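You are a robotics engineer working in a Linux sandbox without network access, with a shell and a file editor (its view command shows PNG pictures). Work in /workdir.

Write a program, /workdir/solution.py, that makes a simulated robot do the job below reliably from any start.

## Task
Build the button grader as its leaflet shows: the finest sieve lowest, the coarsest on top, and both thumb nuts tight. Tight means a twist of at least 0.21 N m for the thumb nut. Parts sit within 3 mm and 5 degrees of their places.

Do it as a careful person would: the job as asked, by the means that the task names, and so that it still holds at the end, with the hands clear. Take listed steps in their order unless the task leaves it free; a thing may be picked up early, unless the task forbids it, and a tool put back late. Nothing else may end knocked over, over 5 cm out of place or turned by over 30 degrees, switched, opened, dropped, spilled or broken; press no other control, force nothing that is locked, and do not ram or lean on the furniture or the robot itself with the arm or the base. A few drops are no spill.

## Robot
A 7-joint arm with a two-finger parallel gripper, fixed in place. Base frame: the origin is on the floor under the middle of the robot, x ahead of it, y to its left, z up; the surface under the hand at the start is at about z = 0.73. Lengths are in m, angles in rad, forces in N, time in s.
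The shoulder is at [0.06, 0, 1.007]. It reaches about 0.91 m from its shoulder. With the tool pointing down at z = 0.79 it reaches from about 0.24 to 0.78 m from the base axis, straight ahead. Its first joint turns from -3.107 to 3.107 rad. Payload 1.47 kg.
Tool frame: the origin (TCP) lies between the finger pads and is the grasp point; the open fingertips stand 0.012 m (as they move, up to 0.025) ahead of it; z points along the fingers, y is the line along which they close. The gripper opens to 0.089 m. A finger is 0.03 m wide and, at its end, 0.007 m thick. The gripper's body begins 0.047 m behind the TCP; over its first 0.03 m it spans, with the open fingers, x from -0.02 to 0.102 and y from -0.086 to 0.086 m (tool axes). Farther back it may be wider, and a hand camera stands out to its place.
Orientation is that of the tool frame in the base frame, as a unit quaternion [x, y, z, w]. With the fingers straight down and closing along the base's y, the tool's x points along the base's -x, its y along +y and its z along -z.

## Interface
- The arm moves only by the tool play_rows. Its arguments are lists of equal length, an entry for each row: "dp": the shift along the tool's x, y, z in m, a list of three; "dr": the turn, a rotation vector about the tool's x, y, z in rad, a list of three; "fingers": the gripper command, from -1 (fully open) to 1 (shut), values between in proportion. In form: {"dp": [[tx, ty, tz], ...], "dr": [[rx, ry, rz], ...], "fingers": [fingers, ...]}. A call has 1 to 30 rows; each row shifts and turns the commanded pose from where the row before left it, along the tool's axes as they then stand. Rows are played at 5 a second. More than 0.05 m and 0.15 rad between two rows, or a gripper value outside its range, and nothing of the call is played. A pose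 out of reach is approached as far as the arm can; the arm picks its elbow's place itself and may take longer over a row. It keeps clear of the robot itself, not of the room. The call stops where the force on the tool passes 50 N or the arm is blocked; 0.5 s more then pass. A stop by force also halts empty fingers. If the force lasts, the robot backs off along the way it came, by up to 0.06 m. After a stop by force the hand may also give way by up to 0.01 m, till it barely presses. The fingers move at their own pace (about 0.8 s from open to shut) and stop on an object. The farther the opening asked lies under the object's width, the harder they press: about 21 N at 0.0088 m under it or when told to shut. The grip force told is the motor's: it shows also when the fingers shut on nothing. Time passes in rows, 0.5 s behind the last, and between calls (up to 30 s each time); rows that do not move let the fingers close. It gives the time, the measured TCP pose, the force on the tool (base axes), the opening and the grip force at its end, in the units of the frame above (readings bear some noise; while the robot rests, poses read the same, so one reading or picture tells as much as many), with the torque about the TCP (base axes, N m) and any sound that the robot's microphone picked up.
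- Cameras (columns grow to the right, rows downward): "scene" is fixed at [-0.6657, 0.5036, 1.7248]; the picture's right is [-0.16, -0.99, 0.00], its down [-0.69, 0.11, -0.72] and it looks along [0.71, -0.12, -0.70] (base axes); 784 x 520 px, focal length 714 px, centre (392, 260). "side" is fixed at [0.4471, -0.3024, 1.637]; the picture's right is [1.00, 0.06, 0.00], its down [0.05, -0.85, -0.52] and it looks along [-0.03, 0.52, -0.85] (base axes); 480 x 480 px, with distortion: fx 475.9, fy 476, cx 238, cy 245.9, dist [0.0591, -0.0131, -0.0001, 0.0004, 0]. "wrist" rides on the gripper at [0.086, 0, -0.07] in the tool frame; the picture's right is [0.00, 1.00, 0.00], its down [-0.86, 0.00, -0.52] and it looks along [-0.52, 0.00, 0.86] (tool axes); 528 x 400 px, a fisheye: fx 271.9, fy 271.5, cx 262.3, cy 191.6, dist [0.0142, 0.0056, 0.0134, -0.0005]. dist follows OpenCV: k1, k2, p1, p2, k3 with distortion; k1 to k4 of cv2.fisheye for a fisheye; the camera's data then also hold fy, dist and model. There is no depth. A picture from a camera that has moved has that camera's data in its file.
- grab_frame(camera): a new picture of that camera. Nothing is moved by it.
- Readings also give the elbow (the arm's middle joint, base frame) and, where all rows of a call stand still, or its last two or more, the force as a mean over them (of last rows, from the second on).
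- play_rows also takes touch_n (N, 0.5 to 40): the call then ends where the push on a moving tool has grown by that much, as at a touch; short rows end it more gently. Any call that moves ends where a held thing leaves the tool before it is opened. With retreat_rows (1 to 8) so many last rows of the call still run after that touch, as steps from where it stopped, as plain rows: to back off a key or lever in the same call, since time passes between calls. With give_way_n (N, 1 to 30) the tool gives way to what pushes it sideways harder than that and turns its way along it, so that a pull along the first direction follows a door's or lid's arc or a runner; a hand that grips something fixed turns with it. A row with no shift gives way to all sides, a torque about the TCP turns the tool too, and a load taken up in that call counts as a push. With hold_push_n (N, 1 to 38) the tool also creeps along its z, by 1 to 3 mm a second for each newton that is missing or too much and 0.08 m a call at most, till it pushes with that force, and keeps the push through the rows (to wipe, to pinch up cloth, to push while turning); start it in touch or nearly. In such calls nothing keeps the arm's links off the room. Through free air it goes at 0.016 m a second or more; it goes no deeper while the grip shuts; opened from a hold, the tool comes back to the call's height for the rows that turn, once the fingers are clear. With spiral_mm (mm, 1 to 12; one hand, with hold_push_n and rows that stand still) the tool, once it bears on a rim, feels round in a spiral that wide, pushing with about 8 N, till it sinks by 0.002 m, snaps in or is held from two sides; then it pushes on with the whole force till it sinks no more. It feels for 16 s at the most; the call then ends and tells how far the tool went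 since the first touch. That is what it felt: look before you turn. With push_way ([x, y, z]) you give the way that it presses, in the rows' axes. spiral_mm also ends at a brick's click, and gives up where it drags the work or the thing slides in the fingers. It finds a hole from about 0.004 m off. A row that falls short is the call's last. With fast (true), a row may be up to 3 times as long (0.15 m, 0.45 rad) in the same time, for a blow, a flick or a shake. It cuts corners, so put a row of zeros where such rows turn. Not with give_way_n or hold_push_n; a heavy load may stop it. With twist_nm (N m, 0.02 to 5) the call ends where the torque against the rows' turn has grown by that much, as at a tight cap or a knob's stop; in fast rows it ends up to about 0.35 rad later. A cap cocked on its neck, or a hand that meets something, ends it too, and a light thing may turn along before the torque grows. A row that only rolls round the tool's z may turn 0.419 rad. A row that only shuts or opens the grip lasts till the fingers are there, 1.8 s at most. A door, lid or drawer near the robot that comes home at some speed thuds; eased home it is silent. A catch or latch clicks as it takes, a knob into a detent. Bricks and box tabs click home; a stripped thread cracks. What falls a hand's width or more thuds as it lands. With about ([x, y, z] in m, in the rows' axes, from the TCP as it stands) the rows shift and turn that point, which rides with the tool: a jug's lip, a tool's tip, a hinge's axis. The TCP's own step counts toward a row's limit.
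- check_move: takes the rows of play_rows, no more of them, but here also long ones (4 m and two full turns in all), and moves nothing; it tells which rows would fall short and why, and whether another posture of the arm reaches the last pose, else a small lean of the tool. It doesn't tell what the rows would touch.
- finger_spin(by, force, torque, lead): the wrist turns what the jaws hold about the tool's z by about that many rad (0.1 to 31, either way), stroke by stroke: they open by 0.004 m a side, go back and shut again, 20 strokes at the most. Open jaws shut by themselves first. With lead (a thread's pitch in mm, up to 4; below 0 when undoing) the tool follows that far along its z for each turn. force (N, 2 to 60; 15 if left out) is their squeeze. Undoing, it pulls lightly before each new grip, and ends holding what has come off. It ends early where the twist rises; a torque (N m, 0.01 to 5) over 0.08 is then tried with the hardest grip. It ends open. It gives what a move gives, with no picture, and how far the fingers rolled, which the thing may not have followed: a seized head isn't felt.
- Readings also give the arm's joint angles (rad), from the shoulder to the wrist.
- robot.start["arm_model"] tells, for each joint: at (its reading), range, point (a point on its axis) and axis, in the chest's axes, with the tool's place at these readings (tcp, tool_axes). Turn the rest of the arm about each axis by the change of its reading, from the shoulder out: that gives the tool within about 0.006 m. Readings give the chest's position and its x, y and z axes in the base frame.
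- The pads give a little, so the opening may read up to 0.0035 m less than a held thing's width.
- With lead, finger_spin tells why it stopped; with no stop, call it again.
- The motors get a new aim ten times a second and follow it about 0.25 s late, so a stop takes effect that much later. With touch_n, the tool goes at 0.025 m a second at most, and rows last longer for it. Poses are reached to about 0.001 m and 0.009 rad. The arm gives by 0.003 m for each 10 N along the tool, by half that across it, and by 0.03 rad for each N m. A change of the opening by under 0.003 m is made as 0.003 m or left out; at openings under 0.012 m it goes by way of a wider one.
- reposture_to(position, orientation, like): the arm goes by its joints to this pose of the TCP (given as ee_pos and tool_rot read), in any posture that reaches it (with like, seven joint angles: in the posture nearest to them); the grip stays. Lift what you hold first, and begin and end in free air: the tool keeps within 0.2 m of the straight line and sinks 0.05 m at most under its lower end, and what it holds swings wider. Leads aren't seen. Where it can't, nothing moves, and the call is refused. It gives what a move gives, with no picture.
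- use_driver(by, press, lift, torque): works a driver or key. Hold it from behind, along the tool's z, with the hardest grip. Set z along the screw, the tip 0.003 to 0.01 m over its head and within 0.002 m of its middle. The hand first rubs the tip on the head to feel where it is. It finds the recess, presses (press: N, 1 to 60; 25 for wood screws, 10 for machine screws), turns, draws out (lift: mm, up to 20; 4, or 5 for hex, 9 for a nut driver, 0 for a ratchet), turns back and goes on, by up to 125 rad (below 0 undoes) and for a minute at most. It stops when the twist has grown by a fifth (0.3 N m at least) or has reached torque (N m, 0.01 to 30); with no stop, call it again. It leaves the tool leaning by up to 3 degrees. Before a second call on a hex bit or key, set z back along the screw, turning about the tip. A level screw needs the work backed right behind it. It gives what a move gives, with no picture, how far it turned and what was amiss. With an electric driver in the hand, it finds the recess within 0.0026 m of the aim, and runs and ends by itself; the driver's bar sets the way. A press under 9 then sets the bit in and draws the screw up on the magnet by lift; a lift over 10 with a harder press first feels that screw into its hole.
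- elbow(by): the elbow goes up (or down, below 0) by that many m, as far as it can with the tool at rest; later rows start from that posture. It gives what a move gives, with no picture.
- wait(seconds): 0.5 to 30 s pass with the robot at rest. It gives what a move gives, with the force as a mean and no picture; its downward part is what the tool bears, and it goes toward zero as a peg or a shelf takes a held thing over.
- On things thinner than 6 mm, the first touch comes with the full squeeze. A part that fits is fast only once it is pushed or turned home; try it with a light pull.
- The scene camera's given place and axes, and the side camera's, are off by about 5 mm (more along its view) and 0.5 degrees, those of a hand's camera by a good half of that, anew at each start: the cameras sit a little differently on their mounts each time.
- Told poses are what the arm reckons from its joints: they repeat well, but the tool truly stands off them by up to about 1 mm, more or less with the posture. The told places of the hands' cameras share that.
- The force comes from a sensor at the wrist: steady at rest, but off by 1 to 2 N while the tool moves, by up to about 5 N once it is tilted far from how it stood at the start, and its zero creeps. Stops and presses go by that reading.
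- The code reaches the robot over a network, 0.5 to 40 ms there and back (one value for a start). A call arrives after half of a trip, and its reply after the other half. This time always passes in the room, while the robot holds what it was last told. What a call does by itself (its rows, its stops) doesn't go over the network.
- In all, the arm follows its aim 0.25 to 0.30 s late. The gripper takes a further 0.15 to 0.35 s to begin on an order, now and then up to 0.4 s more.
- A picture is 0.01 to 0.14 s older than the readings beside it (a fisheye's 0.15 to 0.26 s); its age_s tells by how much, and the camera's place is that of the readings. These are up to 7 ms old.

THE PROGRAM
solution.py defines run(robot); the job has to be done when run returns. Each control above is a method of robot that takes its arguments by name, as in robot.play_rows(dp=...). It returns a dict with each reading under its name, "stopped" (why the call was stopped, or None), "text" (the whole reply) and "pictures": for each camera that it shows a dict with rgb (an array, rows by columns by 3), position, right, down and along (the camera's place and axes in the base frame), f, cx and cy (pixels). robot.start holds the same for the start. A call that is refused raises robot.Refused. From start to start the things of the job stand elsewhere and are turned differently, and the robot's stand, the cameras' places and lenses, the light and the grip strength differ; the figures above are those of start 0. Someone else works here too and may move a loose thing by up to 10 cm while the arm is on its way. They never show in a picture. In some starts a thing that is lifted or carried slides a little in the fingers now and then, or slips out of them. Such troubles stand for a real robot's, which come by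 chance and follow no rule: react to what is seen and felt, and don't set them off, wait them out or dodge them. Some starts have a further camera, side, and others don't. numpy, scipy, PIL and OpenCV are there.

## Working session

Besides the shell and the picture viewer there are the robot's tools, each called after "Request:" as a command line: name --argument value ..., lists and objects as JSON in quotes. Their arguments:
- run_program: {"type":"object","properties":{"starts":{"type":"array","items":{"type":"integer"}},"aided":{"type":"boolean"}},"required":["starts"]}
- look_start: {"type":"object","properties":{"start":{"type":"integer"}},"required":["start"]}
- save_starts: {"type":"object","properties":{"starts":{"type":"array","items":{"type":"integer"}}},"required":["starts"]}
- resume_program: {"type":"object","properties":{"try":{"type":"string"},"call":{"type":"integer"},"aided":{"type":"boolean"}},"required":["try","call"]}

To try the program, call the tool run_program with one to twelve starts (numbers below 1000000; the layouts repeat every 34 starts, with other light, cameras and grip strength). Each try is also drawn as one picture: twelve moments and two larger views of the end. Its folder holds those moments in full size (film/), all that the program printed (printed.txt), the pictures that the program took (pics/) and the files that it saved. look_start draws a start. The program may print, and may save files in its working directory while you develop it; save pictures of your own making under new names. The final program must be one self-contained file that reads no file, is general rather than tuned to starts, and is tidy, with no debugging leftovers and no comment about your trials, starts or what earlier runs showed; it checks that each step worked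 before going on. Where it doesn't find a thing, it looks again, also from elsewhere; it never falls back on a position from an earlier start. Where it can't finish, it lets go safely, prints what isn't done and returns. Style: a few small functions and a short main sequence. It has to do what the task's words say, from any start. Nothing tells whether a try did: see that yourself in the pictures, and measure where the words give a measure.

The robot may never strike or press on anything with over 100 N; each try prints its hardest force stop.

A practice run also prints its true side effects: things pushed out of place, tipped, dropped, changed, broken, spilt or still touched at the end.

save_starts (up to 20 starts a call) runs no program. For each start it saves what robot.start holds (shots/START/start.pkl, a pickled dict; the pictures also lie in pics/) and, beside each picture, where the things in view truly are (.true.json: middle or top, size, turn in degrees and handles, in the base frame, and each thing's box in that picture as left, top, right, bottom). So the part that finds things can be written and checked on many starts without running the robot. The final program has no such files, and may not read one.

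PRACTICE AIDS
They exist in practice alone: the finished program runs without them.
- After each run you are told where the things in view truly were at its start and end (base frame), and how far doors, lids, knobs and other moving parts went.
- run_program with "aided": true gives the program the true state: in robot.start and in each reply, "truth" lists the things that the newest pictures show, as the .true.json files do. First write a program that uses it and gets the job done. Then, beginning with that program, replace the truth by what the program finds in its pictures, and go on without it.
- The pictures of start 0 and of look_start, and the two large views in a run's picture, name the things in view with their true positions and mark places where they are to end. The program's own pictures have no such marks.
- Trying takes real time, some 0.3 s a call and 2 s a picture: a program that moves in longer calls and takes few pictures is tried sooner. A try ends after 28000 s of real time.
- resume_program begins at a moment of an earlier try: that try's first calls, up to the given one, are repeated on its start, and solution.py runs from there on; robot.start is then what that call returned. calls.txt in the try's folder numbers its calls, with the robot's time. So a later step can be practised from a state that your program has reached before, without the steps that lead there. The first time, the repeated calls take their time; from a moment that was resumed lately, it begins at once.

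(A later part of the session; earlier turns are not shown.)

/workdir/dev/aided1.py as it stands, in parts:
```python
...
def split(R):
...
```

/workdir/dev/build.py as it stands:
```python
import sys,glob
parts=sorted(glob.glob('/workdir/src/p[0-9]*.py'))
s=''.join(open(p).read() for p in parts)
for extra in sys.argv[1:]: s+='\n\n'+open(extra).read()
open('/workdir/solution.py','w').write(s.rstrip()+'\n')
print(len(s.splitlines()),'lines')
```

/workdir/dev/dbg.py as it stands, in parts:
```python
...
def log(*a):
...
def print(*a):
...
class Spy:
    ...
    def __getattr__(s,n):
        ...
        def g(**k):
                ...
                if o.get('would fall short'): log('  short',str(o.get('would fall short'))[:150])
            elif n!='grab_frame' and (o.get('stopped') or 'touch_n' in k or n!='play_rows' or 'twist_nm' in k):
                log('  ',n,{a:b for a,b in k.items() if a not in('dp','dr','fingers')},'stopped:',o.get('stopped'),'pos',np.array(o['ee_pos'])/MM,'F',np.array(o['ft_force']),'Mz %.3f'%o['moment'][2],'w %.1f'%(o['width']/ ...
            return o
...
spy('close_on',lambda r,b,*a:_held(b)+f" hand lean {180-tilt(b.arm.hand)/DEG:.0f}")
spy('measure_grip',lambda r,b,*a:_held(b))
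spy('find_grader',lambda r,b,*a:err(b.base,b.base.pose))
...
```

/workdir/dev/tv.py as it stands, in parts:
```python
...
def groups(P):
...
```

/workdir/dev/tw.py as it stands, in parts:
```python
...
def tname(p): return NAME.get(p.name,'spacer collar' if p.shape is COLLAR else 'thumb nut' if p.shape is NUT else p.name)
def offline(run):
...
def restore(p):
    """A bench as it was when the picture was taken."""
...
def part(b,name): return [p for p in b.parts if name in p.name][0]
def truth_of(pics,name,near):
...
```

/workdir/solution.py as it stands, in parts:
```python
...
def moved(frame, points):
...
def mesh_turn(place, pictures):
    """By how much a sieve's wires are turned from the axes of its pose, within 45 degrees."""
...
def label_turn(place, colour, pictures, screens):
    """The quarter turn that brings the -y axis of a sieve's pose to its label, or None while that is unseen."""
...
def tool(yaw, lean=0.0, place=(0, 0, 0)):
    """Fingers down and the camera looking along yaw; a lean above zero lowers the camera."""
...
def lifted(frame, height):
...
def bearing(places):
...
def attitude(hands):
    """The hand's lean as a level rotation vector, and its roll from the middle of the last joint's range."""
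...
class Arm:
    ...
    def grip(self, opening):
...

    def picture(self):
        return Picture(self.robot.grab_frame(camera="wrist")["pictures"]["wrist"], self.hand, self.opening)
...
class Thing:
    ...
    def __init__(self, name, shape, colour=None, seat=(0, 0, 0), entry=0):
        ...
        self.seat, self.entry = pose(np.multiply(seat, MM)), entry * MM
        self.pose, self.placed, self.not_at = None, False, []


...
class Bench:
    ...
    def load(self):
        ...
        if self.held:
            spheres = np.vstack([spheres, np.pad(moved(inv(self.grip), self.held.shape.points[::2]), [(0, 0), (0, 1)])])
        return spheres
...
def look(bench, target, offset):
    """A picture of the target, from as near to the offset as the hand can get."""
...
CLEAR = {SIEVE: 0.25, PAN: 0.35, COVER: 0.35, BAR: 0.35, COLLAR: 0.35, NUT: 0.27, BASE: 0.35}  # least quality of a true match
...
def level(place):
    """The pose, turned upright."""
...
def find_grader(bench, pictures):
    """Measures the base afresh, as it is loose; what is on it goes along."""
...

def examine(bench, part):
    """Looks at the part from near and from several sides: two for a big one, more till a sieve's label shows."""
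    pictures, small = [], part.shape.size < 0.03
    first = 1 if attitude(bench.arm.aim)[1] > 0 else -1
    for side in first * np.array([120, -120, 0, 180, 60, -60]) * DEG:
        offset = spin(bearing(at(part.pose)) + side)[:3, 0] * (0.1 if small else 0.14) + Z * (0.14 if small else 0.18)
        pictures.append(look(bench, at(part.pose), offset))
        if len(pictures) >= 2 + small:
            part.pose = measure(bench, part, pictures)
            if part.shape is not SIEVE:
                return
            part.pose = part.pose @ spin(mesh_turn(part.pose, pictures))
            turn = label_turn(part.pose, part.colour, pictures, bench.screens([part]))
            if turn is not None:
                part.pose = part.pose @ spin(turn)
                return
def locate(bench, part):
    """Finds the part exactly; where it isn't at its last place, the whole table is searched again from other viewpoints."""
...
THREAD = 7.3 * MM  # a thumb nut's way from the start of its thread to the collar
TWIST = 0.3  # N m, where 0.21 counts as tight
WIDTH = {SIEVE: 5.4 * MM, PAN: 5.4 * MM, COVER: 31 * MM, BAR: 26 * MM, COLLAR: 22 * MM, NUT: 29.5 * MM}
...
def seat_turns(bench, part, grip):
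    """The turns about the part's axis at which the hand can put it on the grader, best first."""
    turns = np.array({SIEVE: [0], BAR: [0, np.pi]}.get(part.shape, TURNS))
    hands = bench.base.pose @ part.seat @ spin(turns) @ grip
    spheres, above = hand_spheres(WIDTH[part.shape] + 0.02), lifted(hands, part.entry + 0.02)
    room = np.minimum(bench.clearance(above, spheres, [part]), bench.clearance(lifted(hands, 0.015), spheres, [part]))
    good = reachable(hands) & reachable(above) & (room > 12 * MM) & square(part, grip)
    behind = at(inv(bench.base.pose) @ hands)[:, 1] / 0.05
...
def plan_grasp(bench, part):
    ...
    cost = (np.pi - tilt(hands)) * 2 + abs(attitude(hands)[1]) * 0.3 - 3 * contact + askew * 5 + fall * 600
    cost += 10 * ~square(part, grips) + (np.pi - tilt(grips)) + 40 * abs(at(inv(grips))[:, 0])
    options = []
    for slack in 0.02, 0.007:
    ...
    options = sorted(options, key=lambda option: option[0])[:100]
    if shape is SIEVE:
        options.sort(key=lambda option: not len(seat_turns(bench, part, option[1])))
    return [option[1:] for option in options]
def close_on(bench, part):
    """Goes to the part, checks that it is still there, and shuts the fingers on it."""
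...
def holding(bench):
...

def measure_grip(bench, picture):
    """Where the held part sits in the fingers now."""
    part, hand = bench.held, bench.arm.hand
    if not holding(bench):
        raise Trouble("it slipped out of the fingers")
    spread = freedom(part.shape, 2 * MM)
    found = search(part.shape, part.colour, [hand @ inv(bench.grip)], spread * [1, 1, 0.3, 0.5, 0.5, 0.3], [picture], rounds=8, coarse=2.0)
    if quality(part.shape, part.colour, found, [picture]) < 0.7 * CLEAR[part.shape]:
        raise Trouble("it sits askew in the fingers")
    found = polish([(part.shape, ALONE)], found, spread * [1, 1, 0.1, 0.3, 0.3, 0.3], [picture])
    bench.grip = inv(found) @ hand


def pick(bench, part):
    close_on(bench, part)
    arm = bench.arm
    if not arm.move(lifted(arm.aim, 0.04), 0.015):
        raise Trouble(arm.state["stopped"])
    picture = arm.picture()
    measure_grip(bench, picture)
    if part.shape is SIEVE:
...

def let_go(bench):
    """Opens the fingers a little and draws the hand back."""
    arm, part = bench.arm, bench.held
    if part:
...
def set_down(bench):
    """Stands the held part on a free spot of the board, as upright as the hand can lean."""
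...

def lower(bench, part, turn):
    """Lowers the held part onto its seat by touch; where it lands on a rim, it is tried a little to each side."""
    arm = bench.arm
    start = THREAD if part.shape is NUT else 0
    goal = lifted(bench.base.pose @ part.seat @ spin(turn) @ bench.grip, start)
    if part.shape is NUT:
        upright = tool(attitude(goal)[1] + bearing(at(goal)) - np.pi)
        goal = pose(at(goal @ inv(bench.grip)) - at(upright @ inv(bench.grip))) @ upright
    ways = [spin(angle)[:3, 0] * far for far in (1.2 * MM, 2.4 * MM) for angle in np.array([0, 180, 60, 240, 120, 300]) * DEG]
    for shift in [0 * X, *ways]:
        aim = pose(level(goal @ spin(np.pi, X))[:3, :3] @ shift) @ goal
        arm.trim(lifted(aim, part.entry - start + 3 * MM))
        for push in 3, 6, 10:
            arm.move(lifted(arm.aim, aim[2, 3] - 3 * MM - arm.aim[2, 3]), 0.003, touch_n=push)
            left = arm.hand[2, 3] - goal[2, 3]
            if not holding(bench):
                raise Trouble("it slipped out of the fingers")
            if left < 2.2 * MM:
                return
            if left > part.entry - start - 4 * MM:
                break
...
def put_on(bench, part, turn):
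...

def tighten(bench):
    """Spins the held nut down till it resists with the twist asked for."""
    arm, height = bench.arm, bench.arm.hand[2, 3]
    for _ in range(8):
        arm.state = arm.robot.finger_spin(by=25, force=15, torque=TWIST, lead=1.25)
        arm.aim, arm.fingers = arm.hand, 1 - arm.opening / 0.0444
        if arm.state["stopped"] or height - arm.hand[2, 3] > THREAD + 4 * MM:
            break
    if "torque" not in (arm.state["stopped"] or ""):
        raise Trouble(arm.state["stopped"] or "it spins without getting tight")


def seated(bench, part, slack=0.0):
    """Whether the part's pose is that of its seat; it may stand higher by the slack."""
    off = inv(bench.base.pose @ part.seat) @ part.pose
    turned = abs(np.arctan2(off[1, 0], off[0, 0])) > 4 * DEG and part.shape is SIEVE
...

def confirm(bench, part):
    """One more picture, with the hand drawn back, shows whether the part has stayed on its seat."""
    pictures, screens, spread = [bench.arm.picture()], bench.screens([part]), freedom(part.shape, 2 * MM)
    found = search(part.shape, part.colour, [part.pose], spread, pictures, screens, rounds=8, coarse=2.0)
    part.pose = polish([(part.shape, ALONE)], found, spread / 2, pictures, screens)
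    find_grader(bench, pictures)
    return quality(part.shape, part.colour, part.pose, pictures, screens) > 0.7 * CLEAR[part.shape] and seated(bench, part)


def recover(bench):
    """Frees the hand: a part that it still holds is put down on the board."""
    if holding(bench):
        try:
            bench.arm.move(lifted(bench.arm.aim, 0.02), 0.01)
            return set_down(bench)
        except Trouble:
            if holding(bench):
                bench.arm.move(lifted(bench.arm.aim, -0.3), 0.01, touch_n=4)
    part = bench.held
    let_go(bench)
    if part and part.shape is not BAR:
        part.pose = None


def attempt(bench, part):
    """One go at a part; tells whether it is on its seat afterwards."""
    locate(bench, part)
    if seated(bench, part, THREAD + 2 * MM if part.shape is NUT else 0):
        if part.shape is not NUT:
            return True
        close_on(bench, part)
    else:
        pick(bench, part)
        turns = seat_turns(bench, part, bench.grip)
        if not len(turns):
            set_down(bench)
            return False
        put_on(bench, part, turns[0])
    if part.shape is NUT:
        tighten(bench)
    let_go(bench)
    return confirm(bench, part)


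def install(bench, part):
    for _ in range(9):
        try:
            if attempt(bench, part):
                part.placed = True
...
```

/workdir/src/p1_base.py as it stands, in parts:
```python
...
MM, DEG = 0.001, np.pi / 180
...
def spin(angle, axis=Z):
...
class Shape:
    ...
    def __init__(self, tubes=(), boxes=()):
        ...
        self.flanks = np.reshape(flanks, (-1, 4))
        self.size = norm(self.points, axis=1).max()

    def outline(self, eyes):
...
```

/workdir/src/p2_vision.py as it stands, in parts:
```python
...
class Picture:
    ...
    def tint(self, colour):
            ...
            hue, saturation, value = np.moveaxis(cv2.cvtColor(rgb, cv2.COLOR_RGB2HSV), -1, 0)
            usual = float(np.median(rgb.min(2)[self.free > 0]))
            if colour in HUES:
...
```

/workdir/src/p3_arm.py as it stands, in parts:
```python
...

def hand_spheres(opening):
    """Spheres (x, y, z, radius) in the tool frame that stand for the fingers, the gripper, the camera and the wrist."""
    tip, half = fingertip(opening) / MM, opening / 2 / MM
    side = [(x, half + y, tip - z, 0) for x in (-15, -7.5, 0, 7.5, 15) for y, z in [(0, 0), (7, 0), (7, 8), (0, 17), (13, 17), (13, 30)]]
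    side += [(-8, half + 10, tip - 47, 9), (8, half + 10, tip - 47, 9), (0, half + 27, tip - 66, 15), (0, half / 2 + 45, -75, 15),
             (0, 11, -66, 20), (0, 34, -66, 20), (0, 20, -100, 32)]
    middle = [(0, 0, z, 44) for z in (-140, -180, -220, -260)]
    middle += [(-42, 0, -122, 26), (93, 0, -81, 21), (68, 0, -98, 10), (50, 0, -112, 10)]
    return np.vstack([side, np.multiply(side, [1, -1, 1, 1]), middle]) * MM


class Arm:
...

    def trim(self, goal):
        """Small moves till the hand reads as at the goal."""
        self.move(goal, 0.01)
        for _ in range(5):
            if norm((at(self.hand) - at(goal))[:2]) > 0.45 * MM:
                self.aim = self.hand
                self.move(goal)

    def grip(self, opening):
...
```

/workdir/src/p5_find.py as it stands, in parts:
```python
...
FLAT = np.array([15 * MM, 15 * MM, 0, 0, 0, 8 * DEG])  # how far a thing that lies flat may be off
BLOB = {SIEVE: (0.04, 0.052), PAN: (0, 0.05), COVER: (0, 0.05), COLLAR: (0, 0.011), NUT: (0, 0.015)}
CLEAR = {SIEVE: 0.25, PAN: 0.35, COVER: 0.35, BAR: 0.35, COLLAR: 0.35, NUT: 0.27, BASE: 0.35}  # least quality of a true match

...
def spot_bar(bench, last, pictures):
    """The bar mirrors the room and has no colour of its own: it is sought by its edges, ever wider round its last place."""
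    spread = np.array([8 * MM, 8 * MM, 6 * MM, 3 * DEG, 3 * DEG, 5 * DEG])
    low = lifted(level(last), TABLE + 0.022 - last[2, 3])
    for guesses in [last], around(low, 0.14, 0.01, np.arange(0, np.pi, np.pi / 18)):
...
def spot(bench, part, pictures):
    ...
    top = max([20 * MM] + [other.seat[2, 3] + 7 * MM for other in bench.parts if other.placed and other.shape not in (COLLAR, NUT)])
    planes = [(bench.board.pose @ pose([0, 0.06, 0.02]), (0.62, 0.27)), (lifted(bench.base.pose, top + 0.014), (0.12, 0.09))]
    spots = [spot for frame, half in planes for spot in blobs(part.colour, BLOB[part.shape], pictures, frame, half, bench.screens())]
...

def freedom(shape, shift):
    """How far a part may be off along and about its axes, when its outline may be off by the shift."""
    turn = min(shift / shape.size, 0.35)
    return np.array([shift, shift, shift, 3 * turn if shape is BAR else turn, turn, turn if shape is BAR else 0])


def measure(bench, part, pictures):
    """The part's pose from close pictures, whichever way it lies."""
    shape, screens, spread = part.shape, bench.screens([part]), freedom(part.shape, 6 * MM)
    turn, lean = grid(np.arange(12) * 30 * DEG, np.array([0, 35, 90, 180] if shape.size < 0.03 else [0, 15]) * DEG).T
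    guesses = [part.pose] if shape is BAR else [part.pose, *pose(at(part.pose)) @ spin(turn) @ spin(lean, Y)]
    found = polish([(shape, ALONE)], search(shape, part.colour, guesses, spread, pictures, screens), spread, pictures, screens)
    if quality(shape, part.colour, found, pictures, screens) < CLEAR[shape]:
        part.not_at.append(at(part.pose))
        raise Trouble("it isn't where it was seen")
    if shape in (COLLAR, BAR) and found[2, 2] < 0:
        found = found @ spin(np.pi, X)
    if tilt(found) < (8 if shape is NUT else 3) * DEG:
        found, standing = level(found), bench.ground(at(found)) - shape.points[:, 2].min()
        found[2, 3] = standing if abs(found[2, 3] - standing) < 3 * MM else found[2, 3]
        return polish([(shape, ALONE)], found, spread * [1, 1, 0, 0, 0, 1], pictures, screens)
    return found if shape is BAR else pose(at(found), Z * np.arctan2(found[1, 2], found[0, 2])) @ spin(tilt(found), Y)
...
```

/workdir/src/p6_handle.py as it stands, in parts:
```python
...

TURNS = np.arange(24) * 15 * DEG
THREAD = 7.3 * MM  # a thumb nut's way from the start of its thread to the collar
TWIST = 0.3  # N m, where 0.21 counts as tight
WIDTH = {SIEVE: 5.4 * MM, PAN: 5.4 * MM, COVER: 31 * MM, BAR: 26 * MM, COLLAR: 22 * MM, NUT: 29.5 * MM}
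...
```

```bash
cd /workdir/dev; cat > ed.py <<'EOF'
import sys
def sub(f,a,b):
    p='/workdir/src/'+f; import glob; p=glob.glob(p+'*')[0]; s=open(p).read()
    assert s.count(a)==1,(f,s.count(a),a[:60])
    open(p,'w').write(s.replace(a,b))
def func(f,name,new):
    import glob,re
    p=glob.glob('/workdir/src/'+f+'*')[0]; s=open(p).read()
    m=re.search(r'^def '+name+r'\(.*?(?=^\S|\Z)',s,re.S|re.M); assert m,name
    tail='\n\n' if new else ''
    open(p,'w').write(s[:m.start()]+(new.strip('\n')+'\n' if new else '')+tail+s[m.end():])
EOF
python - <<'EOF'
from ed import *
func('p3','hand_spheres','''
def hand_spheres(opening):
    """Spheres (x, y, z, radius) in the tool frame that stand for the fingers, the gripper, the camera and the wrist."""
    tip, half = fingertip(opening) / MM, opening / 2 / MM
    side = [(x, half + y, tip - z, 0) for x in (-15, -7.5, 0, 7.5, 15) for y, z in [(0, 0), (7, 0), (13, 8), (0, 17), (13, 19), (13, 30)]]
    side += [(x, half + 10, tip - 50, 9) for x in (-9, 9)] + [(x, y, -50, 3) for x in (-17, 27) for y in (8, 25, 42)]
    side += [(0, half + 21, tip - 60, 10), (0, 42 + 0.7 * half, -46 - 0.3 * half, 13), (0, 45 + 0.5 * half, -75, 15),
             (5, 11, -70, 25), (5, 30, -70, 25), (0, 20, -100, 32), (-45, 8, -97, 17), (92, 6, -83, 19)]
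    middle = [(0, 0, z, 44) for z in (-140, -180, -220, -260)] + [(-42, 0, -122, 26), (68, 0, -102, 11), (50, 0, -114, 11)]
    return np.vstack([side, np.multiply(side, [1, -1, 1, 1]), middle]) * MM
''')
sub('p3','''    def trim(self, goal):
        """Small moves till the hand reads as at the goal."""
        self.move(goal, 0.01)
        for _ in range(5):
            if norm((at(self.hand) - at(goal))[:2]) > 0.45 * MM:
                self.aim = self.hand
                self.move(goal)
''','''    def ease(self, goal):
        """A slow move that must not meet anything."""
        if not self.move(goal, 0.005, touch_n=6):
            raise Trouble("something is in the way")

    def trim(self, goal):
        """Small moves till the hand reads as at the goal."""
        self.ease(goal)
        for _ in range(3):
            if norm((at(self.hand) - at(goal))[:2]) > 0.5 * MM:
                self.aim = self.hand
                self.ease(goal)
''')
sub('p2','usual = float(np.median(rgb.min(2)[self.free > 0]))','usual = float(np.median(rgb[self.free > 0, 1]))')
sub('p5','pose([0, 0.06, 0.02]), (0.62, 0.27))','pose([0, 0.075, 0.02]), (0.58, 0.255))')
sub('p5','''    spread = np.array([8 * MM, 8 * MM, 6 * MM, 3 * DEG, 3 * DEG, 5 * DEG])
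''','''    spread = np.array([8 * MM, 8 * MM, 6 * MM, 0, 3 * DEG, 5 * DEG])
''')
func('p5','freedom','''
def freedom(shape, shift):
    """How far a part may be off along and about its axes, when its outline may be off by the shift."""
    turn = min(shift / shape.size, 0.2)
    return np.array([shift, shift, shift, 0, turn, turn] if shape is BAR else [shift, shift, shift, turn, turn, 0])


def best_fit(bench, part, pictures):
    """Each way that the part may lie is fitted by itself; one that floats or sinks into something counts for less."""
    shape, screens, found = part.shape, bench.screens([part]), part.pose

    def merit(place):
        on_edges, length = support(shape, part.colour, place[None], pictures, 1.0, screens)
        gap = bench.clearance(place[None], shape.dots, [part])
        return ((on_edges - 0.2 * length) * (1 - 0.3 * ramp(abs(gap), 2 * MM, 4 * MM)))[0]

    for shift, coarse in (6 * MM, 4.0), (3 * MM, 2.0):
        starts = [[found]] + [pose(at(found)) @ spin(TURNS[::2]) @ spin(lean * DEG, Y) for lean in LEANS.get(shape, [])]
        found = max((search(shape, part.colour, start, freedom(shape, shift), pictures, screens, 9, coarse) for start in starts), key=merit)
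    return found
''')
sub('p5','''    turn, lean = grid(np.arange(12) * 30 * DEG, np.array([0, 35, 90, 180] if shape.size < 0.03 else [0, 15]) * DEG).T
    guesses = [part.pose] if shape is BAR else [part.pose, *pose(at(part.pose)) @ spin(turn) @ spin(lean, Y)]
    found = polish([(shape, ALONE)], search(shape, part.colour, guesses, spread, pictures, screens), spread, pictures, screens)
''','''    found = polish([(shape, ALONE)], best_fit(bench, part, pictures), spread, pictures, screens)
''')
sub('p5','''BLOB = {''','''TURNS = np.arange(24) * 15 * DEG
LEANS = {SIEVE: [10], PAN: [10], COVER: [10], COLLAR: [10, 90], NUT: [0, 35, 90, 180]}
BLOB = {''')
sub('p6','''TURNS = np.arange(24) * 15 * DEG
''','')
sub('p5','''NUT: 0.27,''','''NUT: 0.24,''')
sub('p1','''        self.size = norm(self.points, axis=1).max()
''','''        self.size, self.dots = norm(self.points, axis=1).max(), np.pad(self.points, [(0, 0), (0, 1)])
''')
EOF
cat > q6.py <<'EOF'
from sets import *
import sets
def look_sets2(runs,names):
    for run in runs:
        P=load(run)
        if run<'012':
            _,b,ov=offline(run); survey(b,ov)
            for x,pics in groups(P):
                if x['name'] in names:
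                    p=min([p for p in b.parts if tname(p)==x['name'] and p.pose is not None],key=lambda p:norm(at(p.pose)-x['centre']))
                    yield run,x,pics,b,p
            continue
        i=0
        while i<len(P):
            if P[i].tag!='look': i+=1; continue
            j=i
            while j<len(P) and P[j].tag=='look': j+=1
            pics=P[i:j][:3]; i=j; b=restore(pics[0])
            cand=[p for p in b.parts if not p.placed and p.pose is not None]
            if not cand: continue
            p=cand[0]
            if tname(p) not in names: continue
            x=truth_of(pics[-1:],tname(p),at(p.pose)); x0=truth_of(pics[:1],tname(p),at(p.pose))
            if x is None or x0 is None or norm(np.array(x['centre'])-at(p.pose))>0.03 or x0['centre']!=x['centre']: continue
            yield run+':%d'%(j-len(pics)),x,pics,b,p
if __name__=='__main__':
  for run,x,pics,b,p in look_sets2(sys.argv[2:],sys.argv[1].split(',')):
    out=f"{run[4:]:12s} {x['name'][:6]} {x['tilt']:3d} n{len(pics)} rough {((at(p.pose)-x['centre'])/MM).round()}"; t=time.time(); T0=p.pose
    for k in range(3):
        p.pose=pose(RANDOM.uniform(-1,1,3)*5*MM*(k>0))@T0
        try:
            F=measure(b,p,pics); out+=f" | {((at(F)-x['centre'])/MM).round(1)} {tilt(F)/DEG:.0f} q{quality(p.shape,p.colour,F,pics,b.screens([p])):.2f}"
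        except Trouble: out+=' | FAIL'
    print(out,'%.1fs'%((time.time()-t)/3),flush=True)
EOF
python q6.py "thumb nut,spacer collar,clamp bar" 011_start23 011_start9 011_start20 012_start0 012_start1
```

```text
start23      spacer   0 n3 rough [ 0. -2.  3.] | [-1.2  0.1  0. ] 0 q0.61 | [-1.2  0.1  0. ] 0 q0.61 | [-1.2  0.1  0. ] 0 q0.61 0.8s
start23      spacer   0 n3 rough [-1.  1. 12.] | [-0.7  0.5  0. ] 0 q0.62 | [-0.7  0.5  0. ] 0 q0.62 | [-0.7  0.5  0. ] 0 q0.62 0.9s
start23      thumb   37 n3 rough [-2.  1.  7.] | [-1.5  0.1 -0.3] 37 q0.40 | [-1.6  0.1 -0.4] 37 q0.40 | [-1.3  0.1 -0.3] 36 q0.40 1.7s
start23      thumb   14 n3 rough [-3.  1.  8.] | [-1.4  0.8 -0.8] 12 q0.44 | [-1.3  0.8 -0.8] 12 q0.43 | [-1.3  0.8 -0.8] 13 q0.43 1.8s
start9       spacer   0 n3 rough [-3. -2.  3.] | [0.8 0.2 0. ] 0 q0.63 | [0.8 0.3 0. ] 0 q0.63 | [0.8 0.3 0. ] 0 q0.63 0.8s
start9       spacer   0 n3 rough [1. 0. 3.] | [-0.2  0.9  0. ] 0 q0.70 | [-0.2  0.9  0. ] 0 q0.70 | [-0.2  0.9  0. ] 0 q0.70 0.9s
start9       thumb   14 n3 rough [2. 3. 8.] | [ 0.3  0.5 -0.9] 16 q0.47 | [ 0.3  0.5 -0.9] 16 q0.47 | [ 0.3  0.5 -0.9] 16 q0.47 1.9s
start9       thumb    0 n3 rough [-1. -0.  1.] | [0.2 0.1 0. ] 0 q0.48 | [0.2 0.1 0. ] 0 q0.48 | [0.2 0.2 0. ] 0 q0.48 2.0s
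start20      spacer  90 n3 rough [1. 4. 9.] | [-0.4  0.7 -1.1] 87 q0.53 | [-0.4  0.7 -1.2] 87 q0.53 | [-0.4  0.7 -1.2] 87 q0.53 0.8s
start20      spacer   0 n3 rough [ 0. -1.  3.] | [0.3 0.1 0. ] 0 q0.69 | [0.3 0.1 0. ] 0 q0.69 | [0.3 0.1 0. ] 0 q0.69 0.8s
start20      thumb    0 n3 rough [1. 1. 1.] | [0.3 0.7 0. ] 0 q0.43 | [0.3 0.7 0. ] 0 q0.43 | [0.3 0.7 0. ] 0 q0.43 2.0s
start20      thumb    0 n3 rough [ 3.  6. 10.] | [-0.1 -0.1  0. ] 0 q0.36 | [-0.1 -0.2  0. ] 0 q0.36 | [-0.1 -0.1  0. ] 0 q0.36 2.0s
start0:111   clamp    0 n2 rough [-1. -2.  1.] | [1.3 0.3 0.5] 15 q0.37 | [1.3 0.1 0.9] 15 q0.37 | [1.3 0.3 0.4] 15 q0.37 0.7s
start0:119   clamp    0 n3 rough [-1.  1.  2.] | [0.8 0.5 0.1] 5 q0.62 | [0.8 0.5 0.1] 5 q0.62 | [0.8 0.5 0.1] 5 q0.62 2.2s
start0:126   spacer   0 n3 rough [-2. -2.  3.] | [0.4 0.1 0. ] 0 q0.49 | [0.4 0.1 0. ] 0 q0.49 | [0.4 0.1 0. ] 0 q0.49 1.1s
start0:133   thumb    0 n3 rough [-1.  6. 10.] | [ 0.4 -1.   0. ] 0 q0.38 | [ 0.4 -1.   0. ] 0 q0.38 | [ 0.3 -1.   0. ] 0 q0.40 2.7s
start0:141   thumb  180 n3 rough [-1.  9. 10.] | [-0.1 -0.6 -0. ] 179 q0.47 | [-0.1 -0.6 -0.1] 179 q0.47 | [-0.1 -0.6 -0. ] 180 q0.47 2.6s
start0:146   thumb   90 n3 rough [ 5.  0. -1.] | [-0.5  0.2  1. ] 88 q0.32 | [-0.6  0.3  0.9] 88 q0.32 | [-0.5  0.2  0.9] 88 q0.32 2.0s
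start0:152   thumb    0 n3 rough [ 1. -1.  1.] | [-0.2 -0.2  0. ] 0 q0.46 | [-0.2 -0.3  0. ] 0 q0.46 | [-0.2 -0.2  0. ] 0 q0.46 2.1s
start0:159   thumb   90 n3 rough [ 3. -4. -4.] | [-0.9  0.   0.8] 86 q0.30 | [-0.8  0.   0.7] 86 q0.30 | [-0.8  0.   0.8] 86 q0.30 2.6s
start0:171   thumb   90 n3 rough [ 3. -4. -4.] | [-0.7  0.   0.7] 88 q0.31 | [ 3.7 -0.2  1.1] 90 q0.26 | [-0.8  0.   0.8] 89 q0.30 2.3s
start0:177   thumb   90 n3 rough [-0. -1. -4.] | [-0.9  0.3  0.5] 88 q0.32 | [-0.9  0.3  0.5] 88 q0.32 | [-1.   0.3  0.6] 88 q0.32 2.0s
start1:57    clamp    0 n2 rough [-1. -0. -1.] | [0.6 0.4 0.4] 6 q0.47 | [0.6 0.4 0.3] 6 q0.47 | [0.6 0.4 0.4] 6 q0.47 0.6s
start1:63    clamp    0 n2 rough [-0. -0.  3.] | [-0.6  0.3  1. ] 6 q0.41 | [-0.5 -0.2  1.8] 6 q0.41 | [-1.   0.1  0.8] 6 q0.43 1.0s
start1:68    clamp    0 n2 rough [ 1.  0. -0.] | FAIL | FAIL | FAIL 0.4s
start1:73    clamp    0 n2 rough [ 1.  2. -0.] | [-0.1  1.   0. ] 0 q0.62 | [-0.1  1.   0. ] 0 q0.62 | [-0.1  1.   0. ] 0 q0.62 0.4s
start1:79    clamp    0 n2 rough [-0. -0.  2.] | [0.6 0.  1.1] 0 q0.60 | [0.5 0.  1.2] 0 q0.60 | [ 0.2 -0.1  2. ] 0 q0.59 1.1s
start1:97    spacer   0 n3 rough [-1. -2.  3.] | [0.4 0.3 0. ] 0 q0.66 | [0.4 0.3 0. ] 0 q0.67 | [0.4 0.3 0. ] 0 q0.66 0.8s
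start1:107   spacer   0 n3 rough [1. 0. 3.] | [ 0.3 -0.1  1.9] 0 q0.52 | [ 0.3 -0.1  1.9] 0 q0.53 | [ 0.3 -0.   1.8] 0 q0.52 1.4s
start1:112   spacer   0 n3 rough [0. 1. 1.] | [0.4 0.9 0. ] 0 q0.64 | [0.4 0.9 0. ] 0 q0.64 | [0.4 0.9 0. ] 0 q0.64 0.8s
start1:122   spacer   0 n3 rough [1. 1. 3.] | [0.1 0.4 1.3] 0 q0.60 | [0.2 0.4 1.3] 0 q0.60 | [0.1 0.5 1.3] 0 q0.59 1.7s
start1:129   thumb    0 n3 rough [ 1. -1.  1.] | [ 0.3 -0.   0. ] 0 q0.46 | [ 0.3 -0.   0. ] 0 q0.46 | [ 0.2 -0.   0. ] 0 q0.46 2.0s
```

```bash
cd /workdir/dev; python - <<'EOF'
from ed import *
func('p5','examine','''
def examine(bench, part):
    """Looks at the part from near and from several sides: two for a big one, more till a sieve's label shows."""
    small = part.shape in (COLLAR, NUT)
    first = 1 if attitude(bench.arm.aim)[1] < 0 else -1
    offsets = [(bench.base.pose @ spin(first * side * DEG))[:3, :3] @ np.array([0, -0.14, 0.18]) * (0.75 if small else 1)
               for side in (55, -55, -170, -115, 115, 0)]
    pictures = [look(bench, at(part.pose), offset) for offset in offsets[:2 + small]]
    part.pose = measure(bench, part, pictures)
    if part.shape is SIEVE:
        part.pose = part.pose @ spin(mesh_turn(part.pose, pictures))
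        while (turn := label_turn(part.pose, part.colour, pictures, bench.screens([part]))) is None and len(pictures) < 6:
            pictures.append(look(bench, at(part.pose), offsets[len(pictures)]))
        part.pose, part.keyed = part.pose @ spin(turn or 0.0), turn is not None and part.tries < 4
''')
sub('p4','''        self.pose, self.placed, self.not_at = None, False, []
''','''        self.pose, self.placed, self.tries, self.not_at = None, False, 0, []
        self.keyed = False  # whether its label is to face the front
''')
sub('p4','''np.pad(moved(inv(self.grip), self.held.shape.points[::2]), [(0, 0), (0, 1)])''','''np.pad(moved(inv(self.grip), self.held.shape.points[::2]), [(0, 0), (0, 1)])''')
func('p6','square','''
def square(grips):
    """Whether a part sits straight enough in the fingers to go on the grader."""
    return tilt(grips) > 165 * DEG
''')
sub('p6','''    turns = np.array({SIEVE: [0], BAR: [0, np.pi]}.get(part.shape, TURNS))
''','''    turns = TURNS[:1] if part.keyed else TURNS[::12] if part.shape is BAR else TURNS
''')
sub('p6','(room > 12 * MM) & square(part, grip)','(room > 10 * MM) & square(grip)')
sub('p6','''    cost += 10 * ~square(part, grips) + (np.pi - tilt(grips)) + 40 * abs(at(inv(grips))[:, 0])
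''','''    cost += 10 * ~square(grips) + (np.pi - tilt(grips)) + 40 * abs(at(inv(grips))[:, 0]) + RANDOM.uniform(0, part.tries / 4, len(cost))
''')
sub('p6','''    if shape is SIEVE:
        options.sort''','''    if part.keyed:
        options.sort''')
func('p6','measure_grip','''
def measure_grip(bench, picture):
    """Where the held part sits in the fingers now."""
    part, hand = bench.held, bench.arm.hand
    if not holding(bench):
        raise Trouble("it slipped out of the fingers")
    spread = freedom(part.shape, 2 * MM)
    found = search(part.shape, part.colour, [hand @ inv(bench.grip)], spread * [1, 1, 0.5, 0.5, 0.5, 0.3], [picture], (), 9, 2.0)
    if quality(part.shape, part.colour, found, [picture]) < 0.7 * CLEAR[part.shape]:
        raise Trouble("it sits askew in the fingers")
    found = polish([(part.shape, ALONE)], found, spread * [1, 1, 0.1, 0.3, 0.3, 0.3], [picture])
    bench.grip = inv(found @ spin(mesh_turn(found, [picture]) if part.keyed else 0.0)) @ hand
''')
func('p6','pick','''
def pick(bench, part):
    arm = bench.arm
    close_on(bench, part)
    arm.ease(lifted(arm.aim, 0.04 + (part.entry if on_stud(bench, part) else 0)))
    measure_grip(bench, arm.picture())
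''')
sub('p6','''    let_go(bench)
    part.pose = pose(at(part.pose))
''','''    let_go(bench)
''')
func('p6','lower','''
def lower(bench, part, turn):
    """Lowers the held part onto its seat by touch; where it lands on a rim, it is tried a little to each side."""
    arm, start = bench.arm, THREAD if part.shape is NUT else 0
    goal, rim = lifted(bench.base.pose @ part.seat @ spin(turn) @ bench.grip, start), part.entry - start
    ways = [spin(angle)[:3, 0] * far for far in (1.3 * MM, 2.6 * MM) for angle in np.array([0, 180, 60, 240, 120, 300]) * DEG]
    for shift in [0 * X, *ways]:
        arm.trim(lifted(pose(level(goal @ spin(np.pi, X))[:3, :3] @ shift) @ goal, rim + 4 * MM))
        for push in 3, 6, 10:
            arm.move(lifted(arm.aim, goal[2, 3] - 3 * MM - arm.aim[2, 3]), 0.003, touch_n=push)
            left = arm.hand[2, 3] - goal[2, 3]
            if not holding(bench):
                raise Trouble("it slipped out of the fingers")
            if left < 2.2 * MM:
                return
            if left > rim - 4 * MM:
                break
        arm.move(lifted(arm.aim, rim + 4 * MM - left), 0.005)
    raise Trouble("it doesn't go onto its seat")
''')
func('p6','tighten','''
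def tighten(bench):
    """Takes the held nut squarely from above, and spins it down till it resists with the twist asked for."""
    arm, nut = bench.arm, at(bench.arm.hand @ inv(bench.grip))
    square_on = tool(attitude(arm.aim)[1] + bearing(at(arm.aim)) - np.pi, 0, nut + Z * 0.0205)
    arm.grip(WIDTH[NUT] + 0.012)
    arm.trim(square_on)
    for _ in range(8):
        arm.spin(by=25, force=15, torque=TWIST, lead=1.25)
        bench.grip = pose(-at(pose(nut) - square_on)) @ pose(-at(arm.hand)) @ arm.hand
        if arm.state["stopped"] or square_on[2, 3] - arm.hand[2, 3] > THREAD + 4 * MM:
            break
    if "torque" not in (arm.state["stopped"] or ""):
        raise Trouble(arm.state["stopped"] or "it spins without getting tight")
'''.replace("pose(-at(pose(nut) - square_on)) @ pose(-at(arm.hand)) @ arm.hand","pose(at(square_on) - nut - at(arm.hand)) @ arm.hand"))
sub('p3','''    def picture(self):''','''    def spin(self, **options):
        self.state = self.robot.finger_spin(**options)
        self.aim, self.fingers = self.hand, 1 - self.opening / 0.0444

    def picture(self):''')
func('p6','seated','''
def on_stud(bench, part):
    """Whether the part is threaded on its stud, however far down."""
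    off = at(inv(bench.base.pose @ part.seat) @ part.pose)
    return part.shape in (BAR, COLLAR, NUT) and norm(off[:2]) < 5 * MM and off[2] < part.entry - 3 * MM and tilt(part.pose) < 30 * DEG


def seated(bench, part):
    off = inv(bench.base.pose @ part.seat) @ part.pose
    turned = part.keyed and abs(np.arctan2(off[1, 0], off[0, 0])) > 4 * DEG
    if part.shape in (BAR, COLLAR, NUT):
        return on_stud(bench, part) and abs(off[2, 3]) < 3.5 * MM
    return norm(at(off)[:2]) < 2.7 * MM and abs(off[2, 3]) < 2.7 * MM and tilt(off) < 2.5 * DEG and not turned
''')
func('p6','confirm','''
def confirm(bench, part):
    """One more picture, with the hand drawn back, shows whether the part has stayed where the fingers left it."""
    pictures, screens, spread = [bench.arm.picture()], bench.screens([part]), freedom(part.shape, 2 * MM)
    if on_stud(bench, part):
        part.pose, spread = level(part.pose), spread * [1, 1, 0, 0, 0, 1]
    found = search(part.shape, part.colour, [part.pose], spread, pictures, screens, 8, 2.0)
    part.pose = polish([(part.shape, ALONE)], found, spread / 2, pictures, screens)
    find_grader(bench, pictures)
    return quality(part.shape, part.colour, part.pose, pictures, screens) > 0.7 * CLEAR[part.shape] and seated(bench, part)
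''')
func('p6','recover','''
def recover(bench):
    """Frees the hand: a part that it still holds is put down on the board, or else right below."""
    arm, part = bench.arm, bench.held
    if holding(bench):
        try:
            return set_down(bench)
        except Trouble:
            if holding(bench):
                arm.move(lifted(arm.aim, -0.3), 0.005, touch_n=4)
    if part or arm.aim[2, 3] < 0.85:
        let_go(bench)
    if part and part.shape is not BAR:
        part.pose = None
''')
func('p6','attempt','''
def attempt(bench, part):
    """One go at a part; tells whether it is on its seat afterwards."""
    locate(bench, part)
    if part.shape is NUT and on_stud(bench, part):
        close_on(bench, part)
    elif seated(bench, part):
        return True
    else:
        pick(bench, part)
        turns = seat_turns(bench, part, bench.grip)
        if not len(turns):
            set_down(bench)
            return False
        put_on(bench, part, turns[0])
    if part.shape is NUT:
        tighten(bench)
    let_go(bench)
    return confirm(bench, part)
''')
sub('p6','''    for _ in range(9):
        try:
            if attempt''','''    for part.tries in range(12):
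        try:
            if attempt''')
EOF
sed -i "s/log('  ',n,{a:b for a,b in k.items() if a not in('dp','dr','fingers')},'stopped:',o.get('stopped'),/log('  ',n[:4],k.get('touch_n',''),'stop:',str(o.get('stopped')).replace('the force on the tool changed by as much as was asked','TOUCH').split('; the commanded')[0].replace('stopped in ',''),/; s/(o.get('stopped') or 'touch_n' in k or/(o.get('stopped') or k.get('touch_n',6)!=6 or/" dbg.py
python build.py dbg.py; python -m pyflakes ../solution.py 2>/dev/null | head; python -c "exec(open('/workdir/solution.py').read())"
```

```text
1167 lines
```

```bash
cd /workdir/dev; python - <<'EOF'
from ed import *
func('p6','tighten','''
def tighten(bench):
    """Takes the held nut squarely from above, and spins it down till it resists with the twist asked for."""
    arm, nut = bench.arm, at(bench.arm.hand @ inv(bench.grip))
    bench.grip = tool(attitude(arm.aim)[1] + bearing(at(arm.aim)) - np.pi, 0, Z * 0.0205)
    start = pose(nut) @ bench.grip
    arm.grip(WIDTH[NUT] + 0.012)
    arm.trim(start)
    for _ in range(8):
        arm.spin(by=25, force=15, torque=TWIST, lead=1.25)
        if arm.state["stopped"] or start[2, 3] - arm.hand[2, 3] > THREAD + 4 * MM:
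            break
    if "torque" not in (arm.state["stopped"] or ""):
        raise Trouble(arm.state["stopped"] or "it spins without getting tight")
''')
sub('p6','if part and part.shape is not BAR:','if part and part.shape is not BAR and not on_stud(bench, part):')
EOF
cat > lg.sh <<'EOF'
#!/bin/bash
# lg.sh RUN [pattern-from] : condensed log
grep -v "find_grader\|label_turn\|recover\|in place\|     q " /workdir/runs/$1/log.txt | sed 's/  */ /g; s/\[ /[/g' | cut -c1-${W:-190} | awk -v p="${2:-.}" '$0~p{f=1} f' | head -${N:-70}
EOF
chmod +x lg.sh; python build.py dbg.py
```

```text
1167 lines
```

Request:
run_program --starts '[2,14,22,26]' --aided true

```text
start 2: the program ran to its end; ended at 773 s after 372 calls; force stops 0; side effects: none; picture: runs/015_start2/film.png
truly, at the start (base frame, m): catch pan middle [0.832, 0.256, 0.752], turned -106.0 degrees; blue sieve middle [0.229, 0.423, 0.753], turned -122.0 degrees; green sieve middle [0.643, 0.311, 0.753], turned -45.0 degrees; yellow sieve middle [0.286, 0.668, 0.753], turned -45.0 degrees; orange sieve middle [0.503, 0.178, 0.753], turned -126.0 degrees; red sieve middle [0.382, 0.573, 0.753], turned -45.0 degrees; sieve cover middle [0.127, 0.566, 0.753], turned 3.0 degrees; clamp bar middle [0.385, 0.315, 0.758], turned -45.0 degrees; spacer collar middle [0.665, 0.011, 0.747], turned -21.0 degrees; spacer collar middle [0.604, 0.211, 0.747], turned -146.0 degrees; thumb nut middle [0.563, 0.106, 0.749], turned 147.0 degrees; thumb nut middle [0.786, 0.154, 0.749], turned 114.0 degrees
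truly, at the end (base frame, m): catch pan middle [0.832, 0.256, 0.752], turned -106.0 degrees; blue sieve middle [0.229, 0.423, 0.753], turned -122.0 degrees; green sieve middle [0.643, 0.311, 0.753], turned -45.0 degrees; yellow sieve middle [0.286, 0.668, 0.753], turned -45.0 degrees; orange sieve middle [0.503, 0.178, 0.753], turned -126.0 degrees; red sieve middle [0.382, 0.573, 0.753], turned -45.0 degrees; sieve cover middle [0.127, 0.566, 0.753], turned 3.0 degrees; clamp bar middle [0.385, 0.315, 0.758], turned -45.0 degrees; spacer collar middle [0.665, 0.011, 0.747], turned -21.0 degrees; spacer collar middle [0.604, 0.211, 0.747], turned -146.0 degrees; thumb nut middle [0.563, 0.106, 0.749], turned 147.0 degrees; thumb nut middle [0.786, 0.154, 0.749], turned 114.0 degrees; grader base middle [0.495, 0.424, 0.846], turned -45.0 degrees; grader board middle [0.46, 0.389, 0.74], turned -45.0 degrees; button grader leaflet middle [0.72, 0.589, 0.863], turned -40.0 degrees
catch pan: the fingers didn't get it
catch pan: the fingers didn't get it
catch pan: the fingers didn't get it
catch pan: the fingers didn't get it
catch pan: the fingers didn't get it
catch pan: the fingers didn't get it
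catch pan: the fingers didn't get it
catch pan: the fingers didn't get it
catch pan: the fingers didn't get it
catch pan: the fingers didn't get it
catch pan: the fingers didn't get it
catch pan: it isn't where it was seen; looking again
catch pan: the fingers didn't get it
Stopped, as it can't be brought to its seat. Not done: catch pan, blue sieve, green sieve, yellow sieve, orange sieve, red sieve, cover, clamp bar, right collar, left collar, right thumb nut, left thumb nut
placed 0 calls 372 pics 83 cpu 239 t 772.7

start 14: the program ran to its end; ended at 957 s after 598 calls; force stops 0; side effects: none; picture: runs/015_start14/film.png
truly, at the start (base frame, m): catch pan middle [0.704, 0.11, 0.753], turned -45.0 degrees; blue sieve middle [0.198, 0.314, 0.753], turned 122.0 degrees; green sieve middle [0.608, 0.205, 0.753], turned -45.0 degrees; yellow sieve middle [0.251, 0.562, 0.753], turned -45.0 degrees; orange sieve middle [0.465, 0.076, 0.753], turned -40.0 degrees; red sieve middle [0.346, 0.467, 0.753], turned -45.0 degrees; sieve cover middle [0.148, 0.46, 0.753], turned -45.0 degrees; clamp bar middle [0.35, 0.209, 0.758], turned -45.0 degrees; spacer collar middle [0.685, -0.083, 0.741], turned -127.0 degrees; spacer collar middle [0.574, -0.085, 0.747], turned 115.0 degrees; thumb nut middle [0.734, -0.035, 0.74], turned 95.0 degrees; thumb nut middle [0.577, -0.021, 0.749], turned -46.0 degrees; grader base middle [0.46, 0.318, 0.846], turned -45.0 degrees; grader board middle [0.424, 0.283, 0.74], turned -45.0 degrees
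truly, at the end (base frame, m): catch pan middle [0.46, 0.319, 0.769], turned 74.0 degrees; blue sieve middle [0.46, 0.319, 0.79], turned -45.0 degrees; green sieve middle [0.46, 0.318, 0.811], turned -46.0 degrees; yellow sieve middle [0.46, 0.319, 0.832], turned -46.0 degrees; orange sieve middle [0.46, 0.319, 0.853], turned -136.0 degrees; red sieve middle [0.46, 0.318, 0.874], turned -46.0 degrees; sieve cover middle [0.46, 0.319, 0.895], turned -75.0 degrees; clamp bar middle [0.461, 0.318, 0.917], turned -45.0 degrees; spacer collar middle [0.685, -0.083, 0.741], turned -127.0 degrees; spacer collar middle [0.513, 0.266, 0.932], turned 161.0 degrees; thumb nut middle [0.734, -0.035, 0.74], turned 95.0 degrees; thumb nut middle [0.577, -0.021, 0.749], turned -46.0 degrees; grader base middle [0.46, 0.318, 0.846], turned -45.0 degrees; button grader leaflet middle [0.589, 0.535, 0.863], turned -40.0 degrees; grader board middle [0.424, 0.283, 0.74], turned -45.0 degrees
left collar: it isn't where it was seen; looking again
left collar: it isn't where it was seen; looking again
left collar: it isn't where it was seen; looking again
left collar: it isn't where it was seen; looking again
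left collar: there is no room to take it
left collar: there is no room to take it
left collar: there is no room to take it
left collar: there is no room to take it
left collar: there is no room to take it
left collar: there is no room to take it
left collar: there is no room to take it
left collar: there is no room to take it
left collar: there is no room to take it
left collar: there is no room to take it
left collar: there is no room to take it
left collar: there is no room to take it
Stopped, as it can't be brought to its seat. Not done: left collar, right thumb nut, left thumb nut
placed 9 calls 598 pics 160 cpu 153 t 956.9

start 22: the program ran to its end; ended at 700 s after 341 calls; force stops 0; side effects: none; picture: runs/015_start22/film.png
truly, at the start (base frame, m): catch pan middle [0.695, 0.25, 0.752], turned 61.0 degrees; blue sieve middle [0.135, 0.409, 0.753], turned -34.0 degrees; green sieve middle [0.537, 0.276, 0.753], turned -45.0 degrees; yellow sieve middle [0.18, 0.633, 0.753], turned -45.0 degrees; orange sieve middle [0.39, 0.168, 0.753], turned -139.0 degrees; red sieve middle [0.276, 0.537, 0.753], turned -45.0 degrees; sieve cover middle [0.028, 0.525, 0.753], turned 104.0 degrees; clamp bar middle [0.279, 0.279, 0.758], turned -45.0 degrees; spacer collar middle [0.598, 0.008, 0.747], turned 89.0 degrees; spacer collar middle [0.491, 0.08, 0.747], turned 9.0 degrees; thumb nut middle [0.676, 0.057, 0.744], turned -132.0 degrees; thumb nut middle [0.542, 0.142, 0.749], turned 152.0 degrees; grader base middle [0.389, 0.389, 0.846], turned -45.0 degrees; grader board middle [0.354, 0.354, 0.74], turned -45.0 degrees
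truly, at the end (base frame, m): catch pan middle [0.695, 0.25, 0.752], turned 61.0 degrees; blue sieve middle [0.135, 0.409, 0.753], turned -34.0 degrees; green sieve middle [0.537, 0.276, 0.753], turned -45.0 degrees; yellow sieve middle [0.18, 0.633, 0.753], turned -45.0 degrees; orange sieve middle [0.39, 0.168, 0.753], turned -139.0 degrees; red sieve middle [0.276, 0.537, 0.753], turned -45.0 degrees; sieve cover middle [0.028, 0.525, 0.753], turned 104.0 degrees; clamp bar middle [0.279, 0.279, 0.758], turned -45.0 degrees; spacer collar middle [0.598, 0.008, 0.747], turned 89.0 degrees; spacer collar middle [0.491, 0.08, 0.747], turned 9.0 degrees; thumb nut middle [0.676, 0.057, 0.744], turned -132.0 degrees; thumb nut middle [0.542, 0.142, 0.749], turned 152.0 degrees; grader base middle [0.389, 0.389, 0.846], turned -45.0 degrees; grader board middle [0.354, 0.354, 0.74], turned -45.0 degrees; button grader leaflet middle [0.589, 0.579, 0.863], turned -46.0 degrees
catch pan: the fingers didn't get it
catch pan: the fingers didn't get it
catch pan: the fingers didn't get it
catch pan: the fingers didn't get it
catch pan: the fingers didn't get it
catch pan: the fingers didn't get it
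catch pan: the fingers didn't get it
catch pan: the fingers didn't get it
catch pan: the fingers didn't get it
catch pan: the fingers didn't get it
catch pan: the fingers didn't get it
catch pan: the fingers didn't get it
Stopped, as it can't be brought to its seat. Not done: catch pan, blue sieve, green sieve, yellow sieve, orange sieve, red sieve, cover, clamp bar, right collar, left collar, right thumb nut, left thumb nut
placed 0 calls 341 pics 77 cpu 216 t 699.9

start 26: the program ran to its end; ended at 1141 s after 753 calls; force stops 0; side effects: none; picture: runs/015_start26/film.png
truly, at the start (base frame, m): catch pan middle [0.791, 0.059, 0.753], turned 16.0 degrees; blue sieve middle [0.276, 0.301, 0.753], turned -44.0 degrees; green sieve middle [0.643, 0.17, 0.753], turned -45.0 degrees; yellow sieve middle [0.286, 0.527, 0.753], turned -45.0 degrees; orange sieve middle [0.498, 0.035, 0.753], turned -79.0 degrees; red sieve middle [0.382, 0.431, 0.753], turned -45.0 degrees; sieve cover middle [0.154, 0.453, 0.753], turned -143.0 degrees; clamp bar middle [0.385, 0.173, 0.758], turned -45.0 degrees; spacer collar middle [0.759, -0.073, 0.738], turned -16.0 degrees; spacer collar middle [0.672, -0.17, 0.738], turned -161.0 degrees; thumb nut middle [0.639, -0.037, 0.749], turned -89.0 degrees; thumb nut middle [0.735, -0.13, 0.74], turned 60.0 degrees; grader base middle [0.495, 0.283, 0.846], turned -45.0 degrees; grader board middle [0.46, 0.247, 0.74], turned -45.0 degrees
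truly, at the end (base frame, m): catch pan middle [0.495, 0.283, 0.769], turned -1.0 degrees; blue sieve middle [0.495, 0.284, 0.79], turned -44.0 degrees; green sieve middle [0.494, 0.284, 0.811], turned -45.0 degrees; yellow sieve middle [0.495, 0.283, 0.832], turned -45.0 degrees; orange sieve middle [0.495, 0.283, 0.853], turned -45.0 degrees; red sieve middle [0.495, 0.282, 0.874], turned -45.0 degrees; sieve cover middle [0.495, 0.283, 0.895], turned 172.0 degrees; clamp bar middle [0.494, 0.283, 0.917], turned -45.0 degrees; spacer collar middle [0.547, 0.23, 0.932], turned 42.0 degrees; spacer collar middle [0.672, -0.17, 0.738], turned -161.0 degrees; thumb nut middle [0.639, -0.037, 0.749], turned -89.0 degrees; thumb nut middle [0.735, -0.13, 0.74], turned 60.0 degrees
blue sieve: it has moved
blue sieve: it isn't where it was seen; looking again
yellow sieve: it sits askew in the fingers
orange sieve: it doesn't go onto its seat
orange sieve: it doesn't go onto its seat
left collar: it isn't where it was seen; looking again
left collar: the fingers didn't get it
left collar: it isn't where it was seen; looking again
left collar: it isn't where it was seen; looking again
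left collar: it isn't where it was seen; looking again
left collar: it isn't where it was seen; looking again
left collar: it isn't where it was seen; looking again
Stopped, as it isn't to be found. Not done: left collar, right thumb nut, left thumb nut
placed 9 calls 753 pics 160 cpu 145 t 1141.0
```

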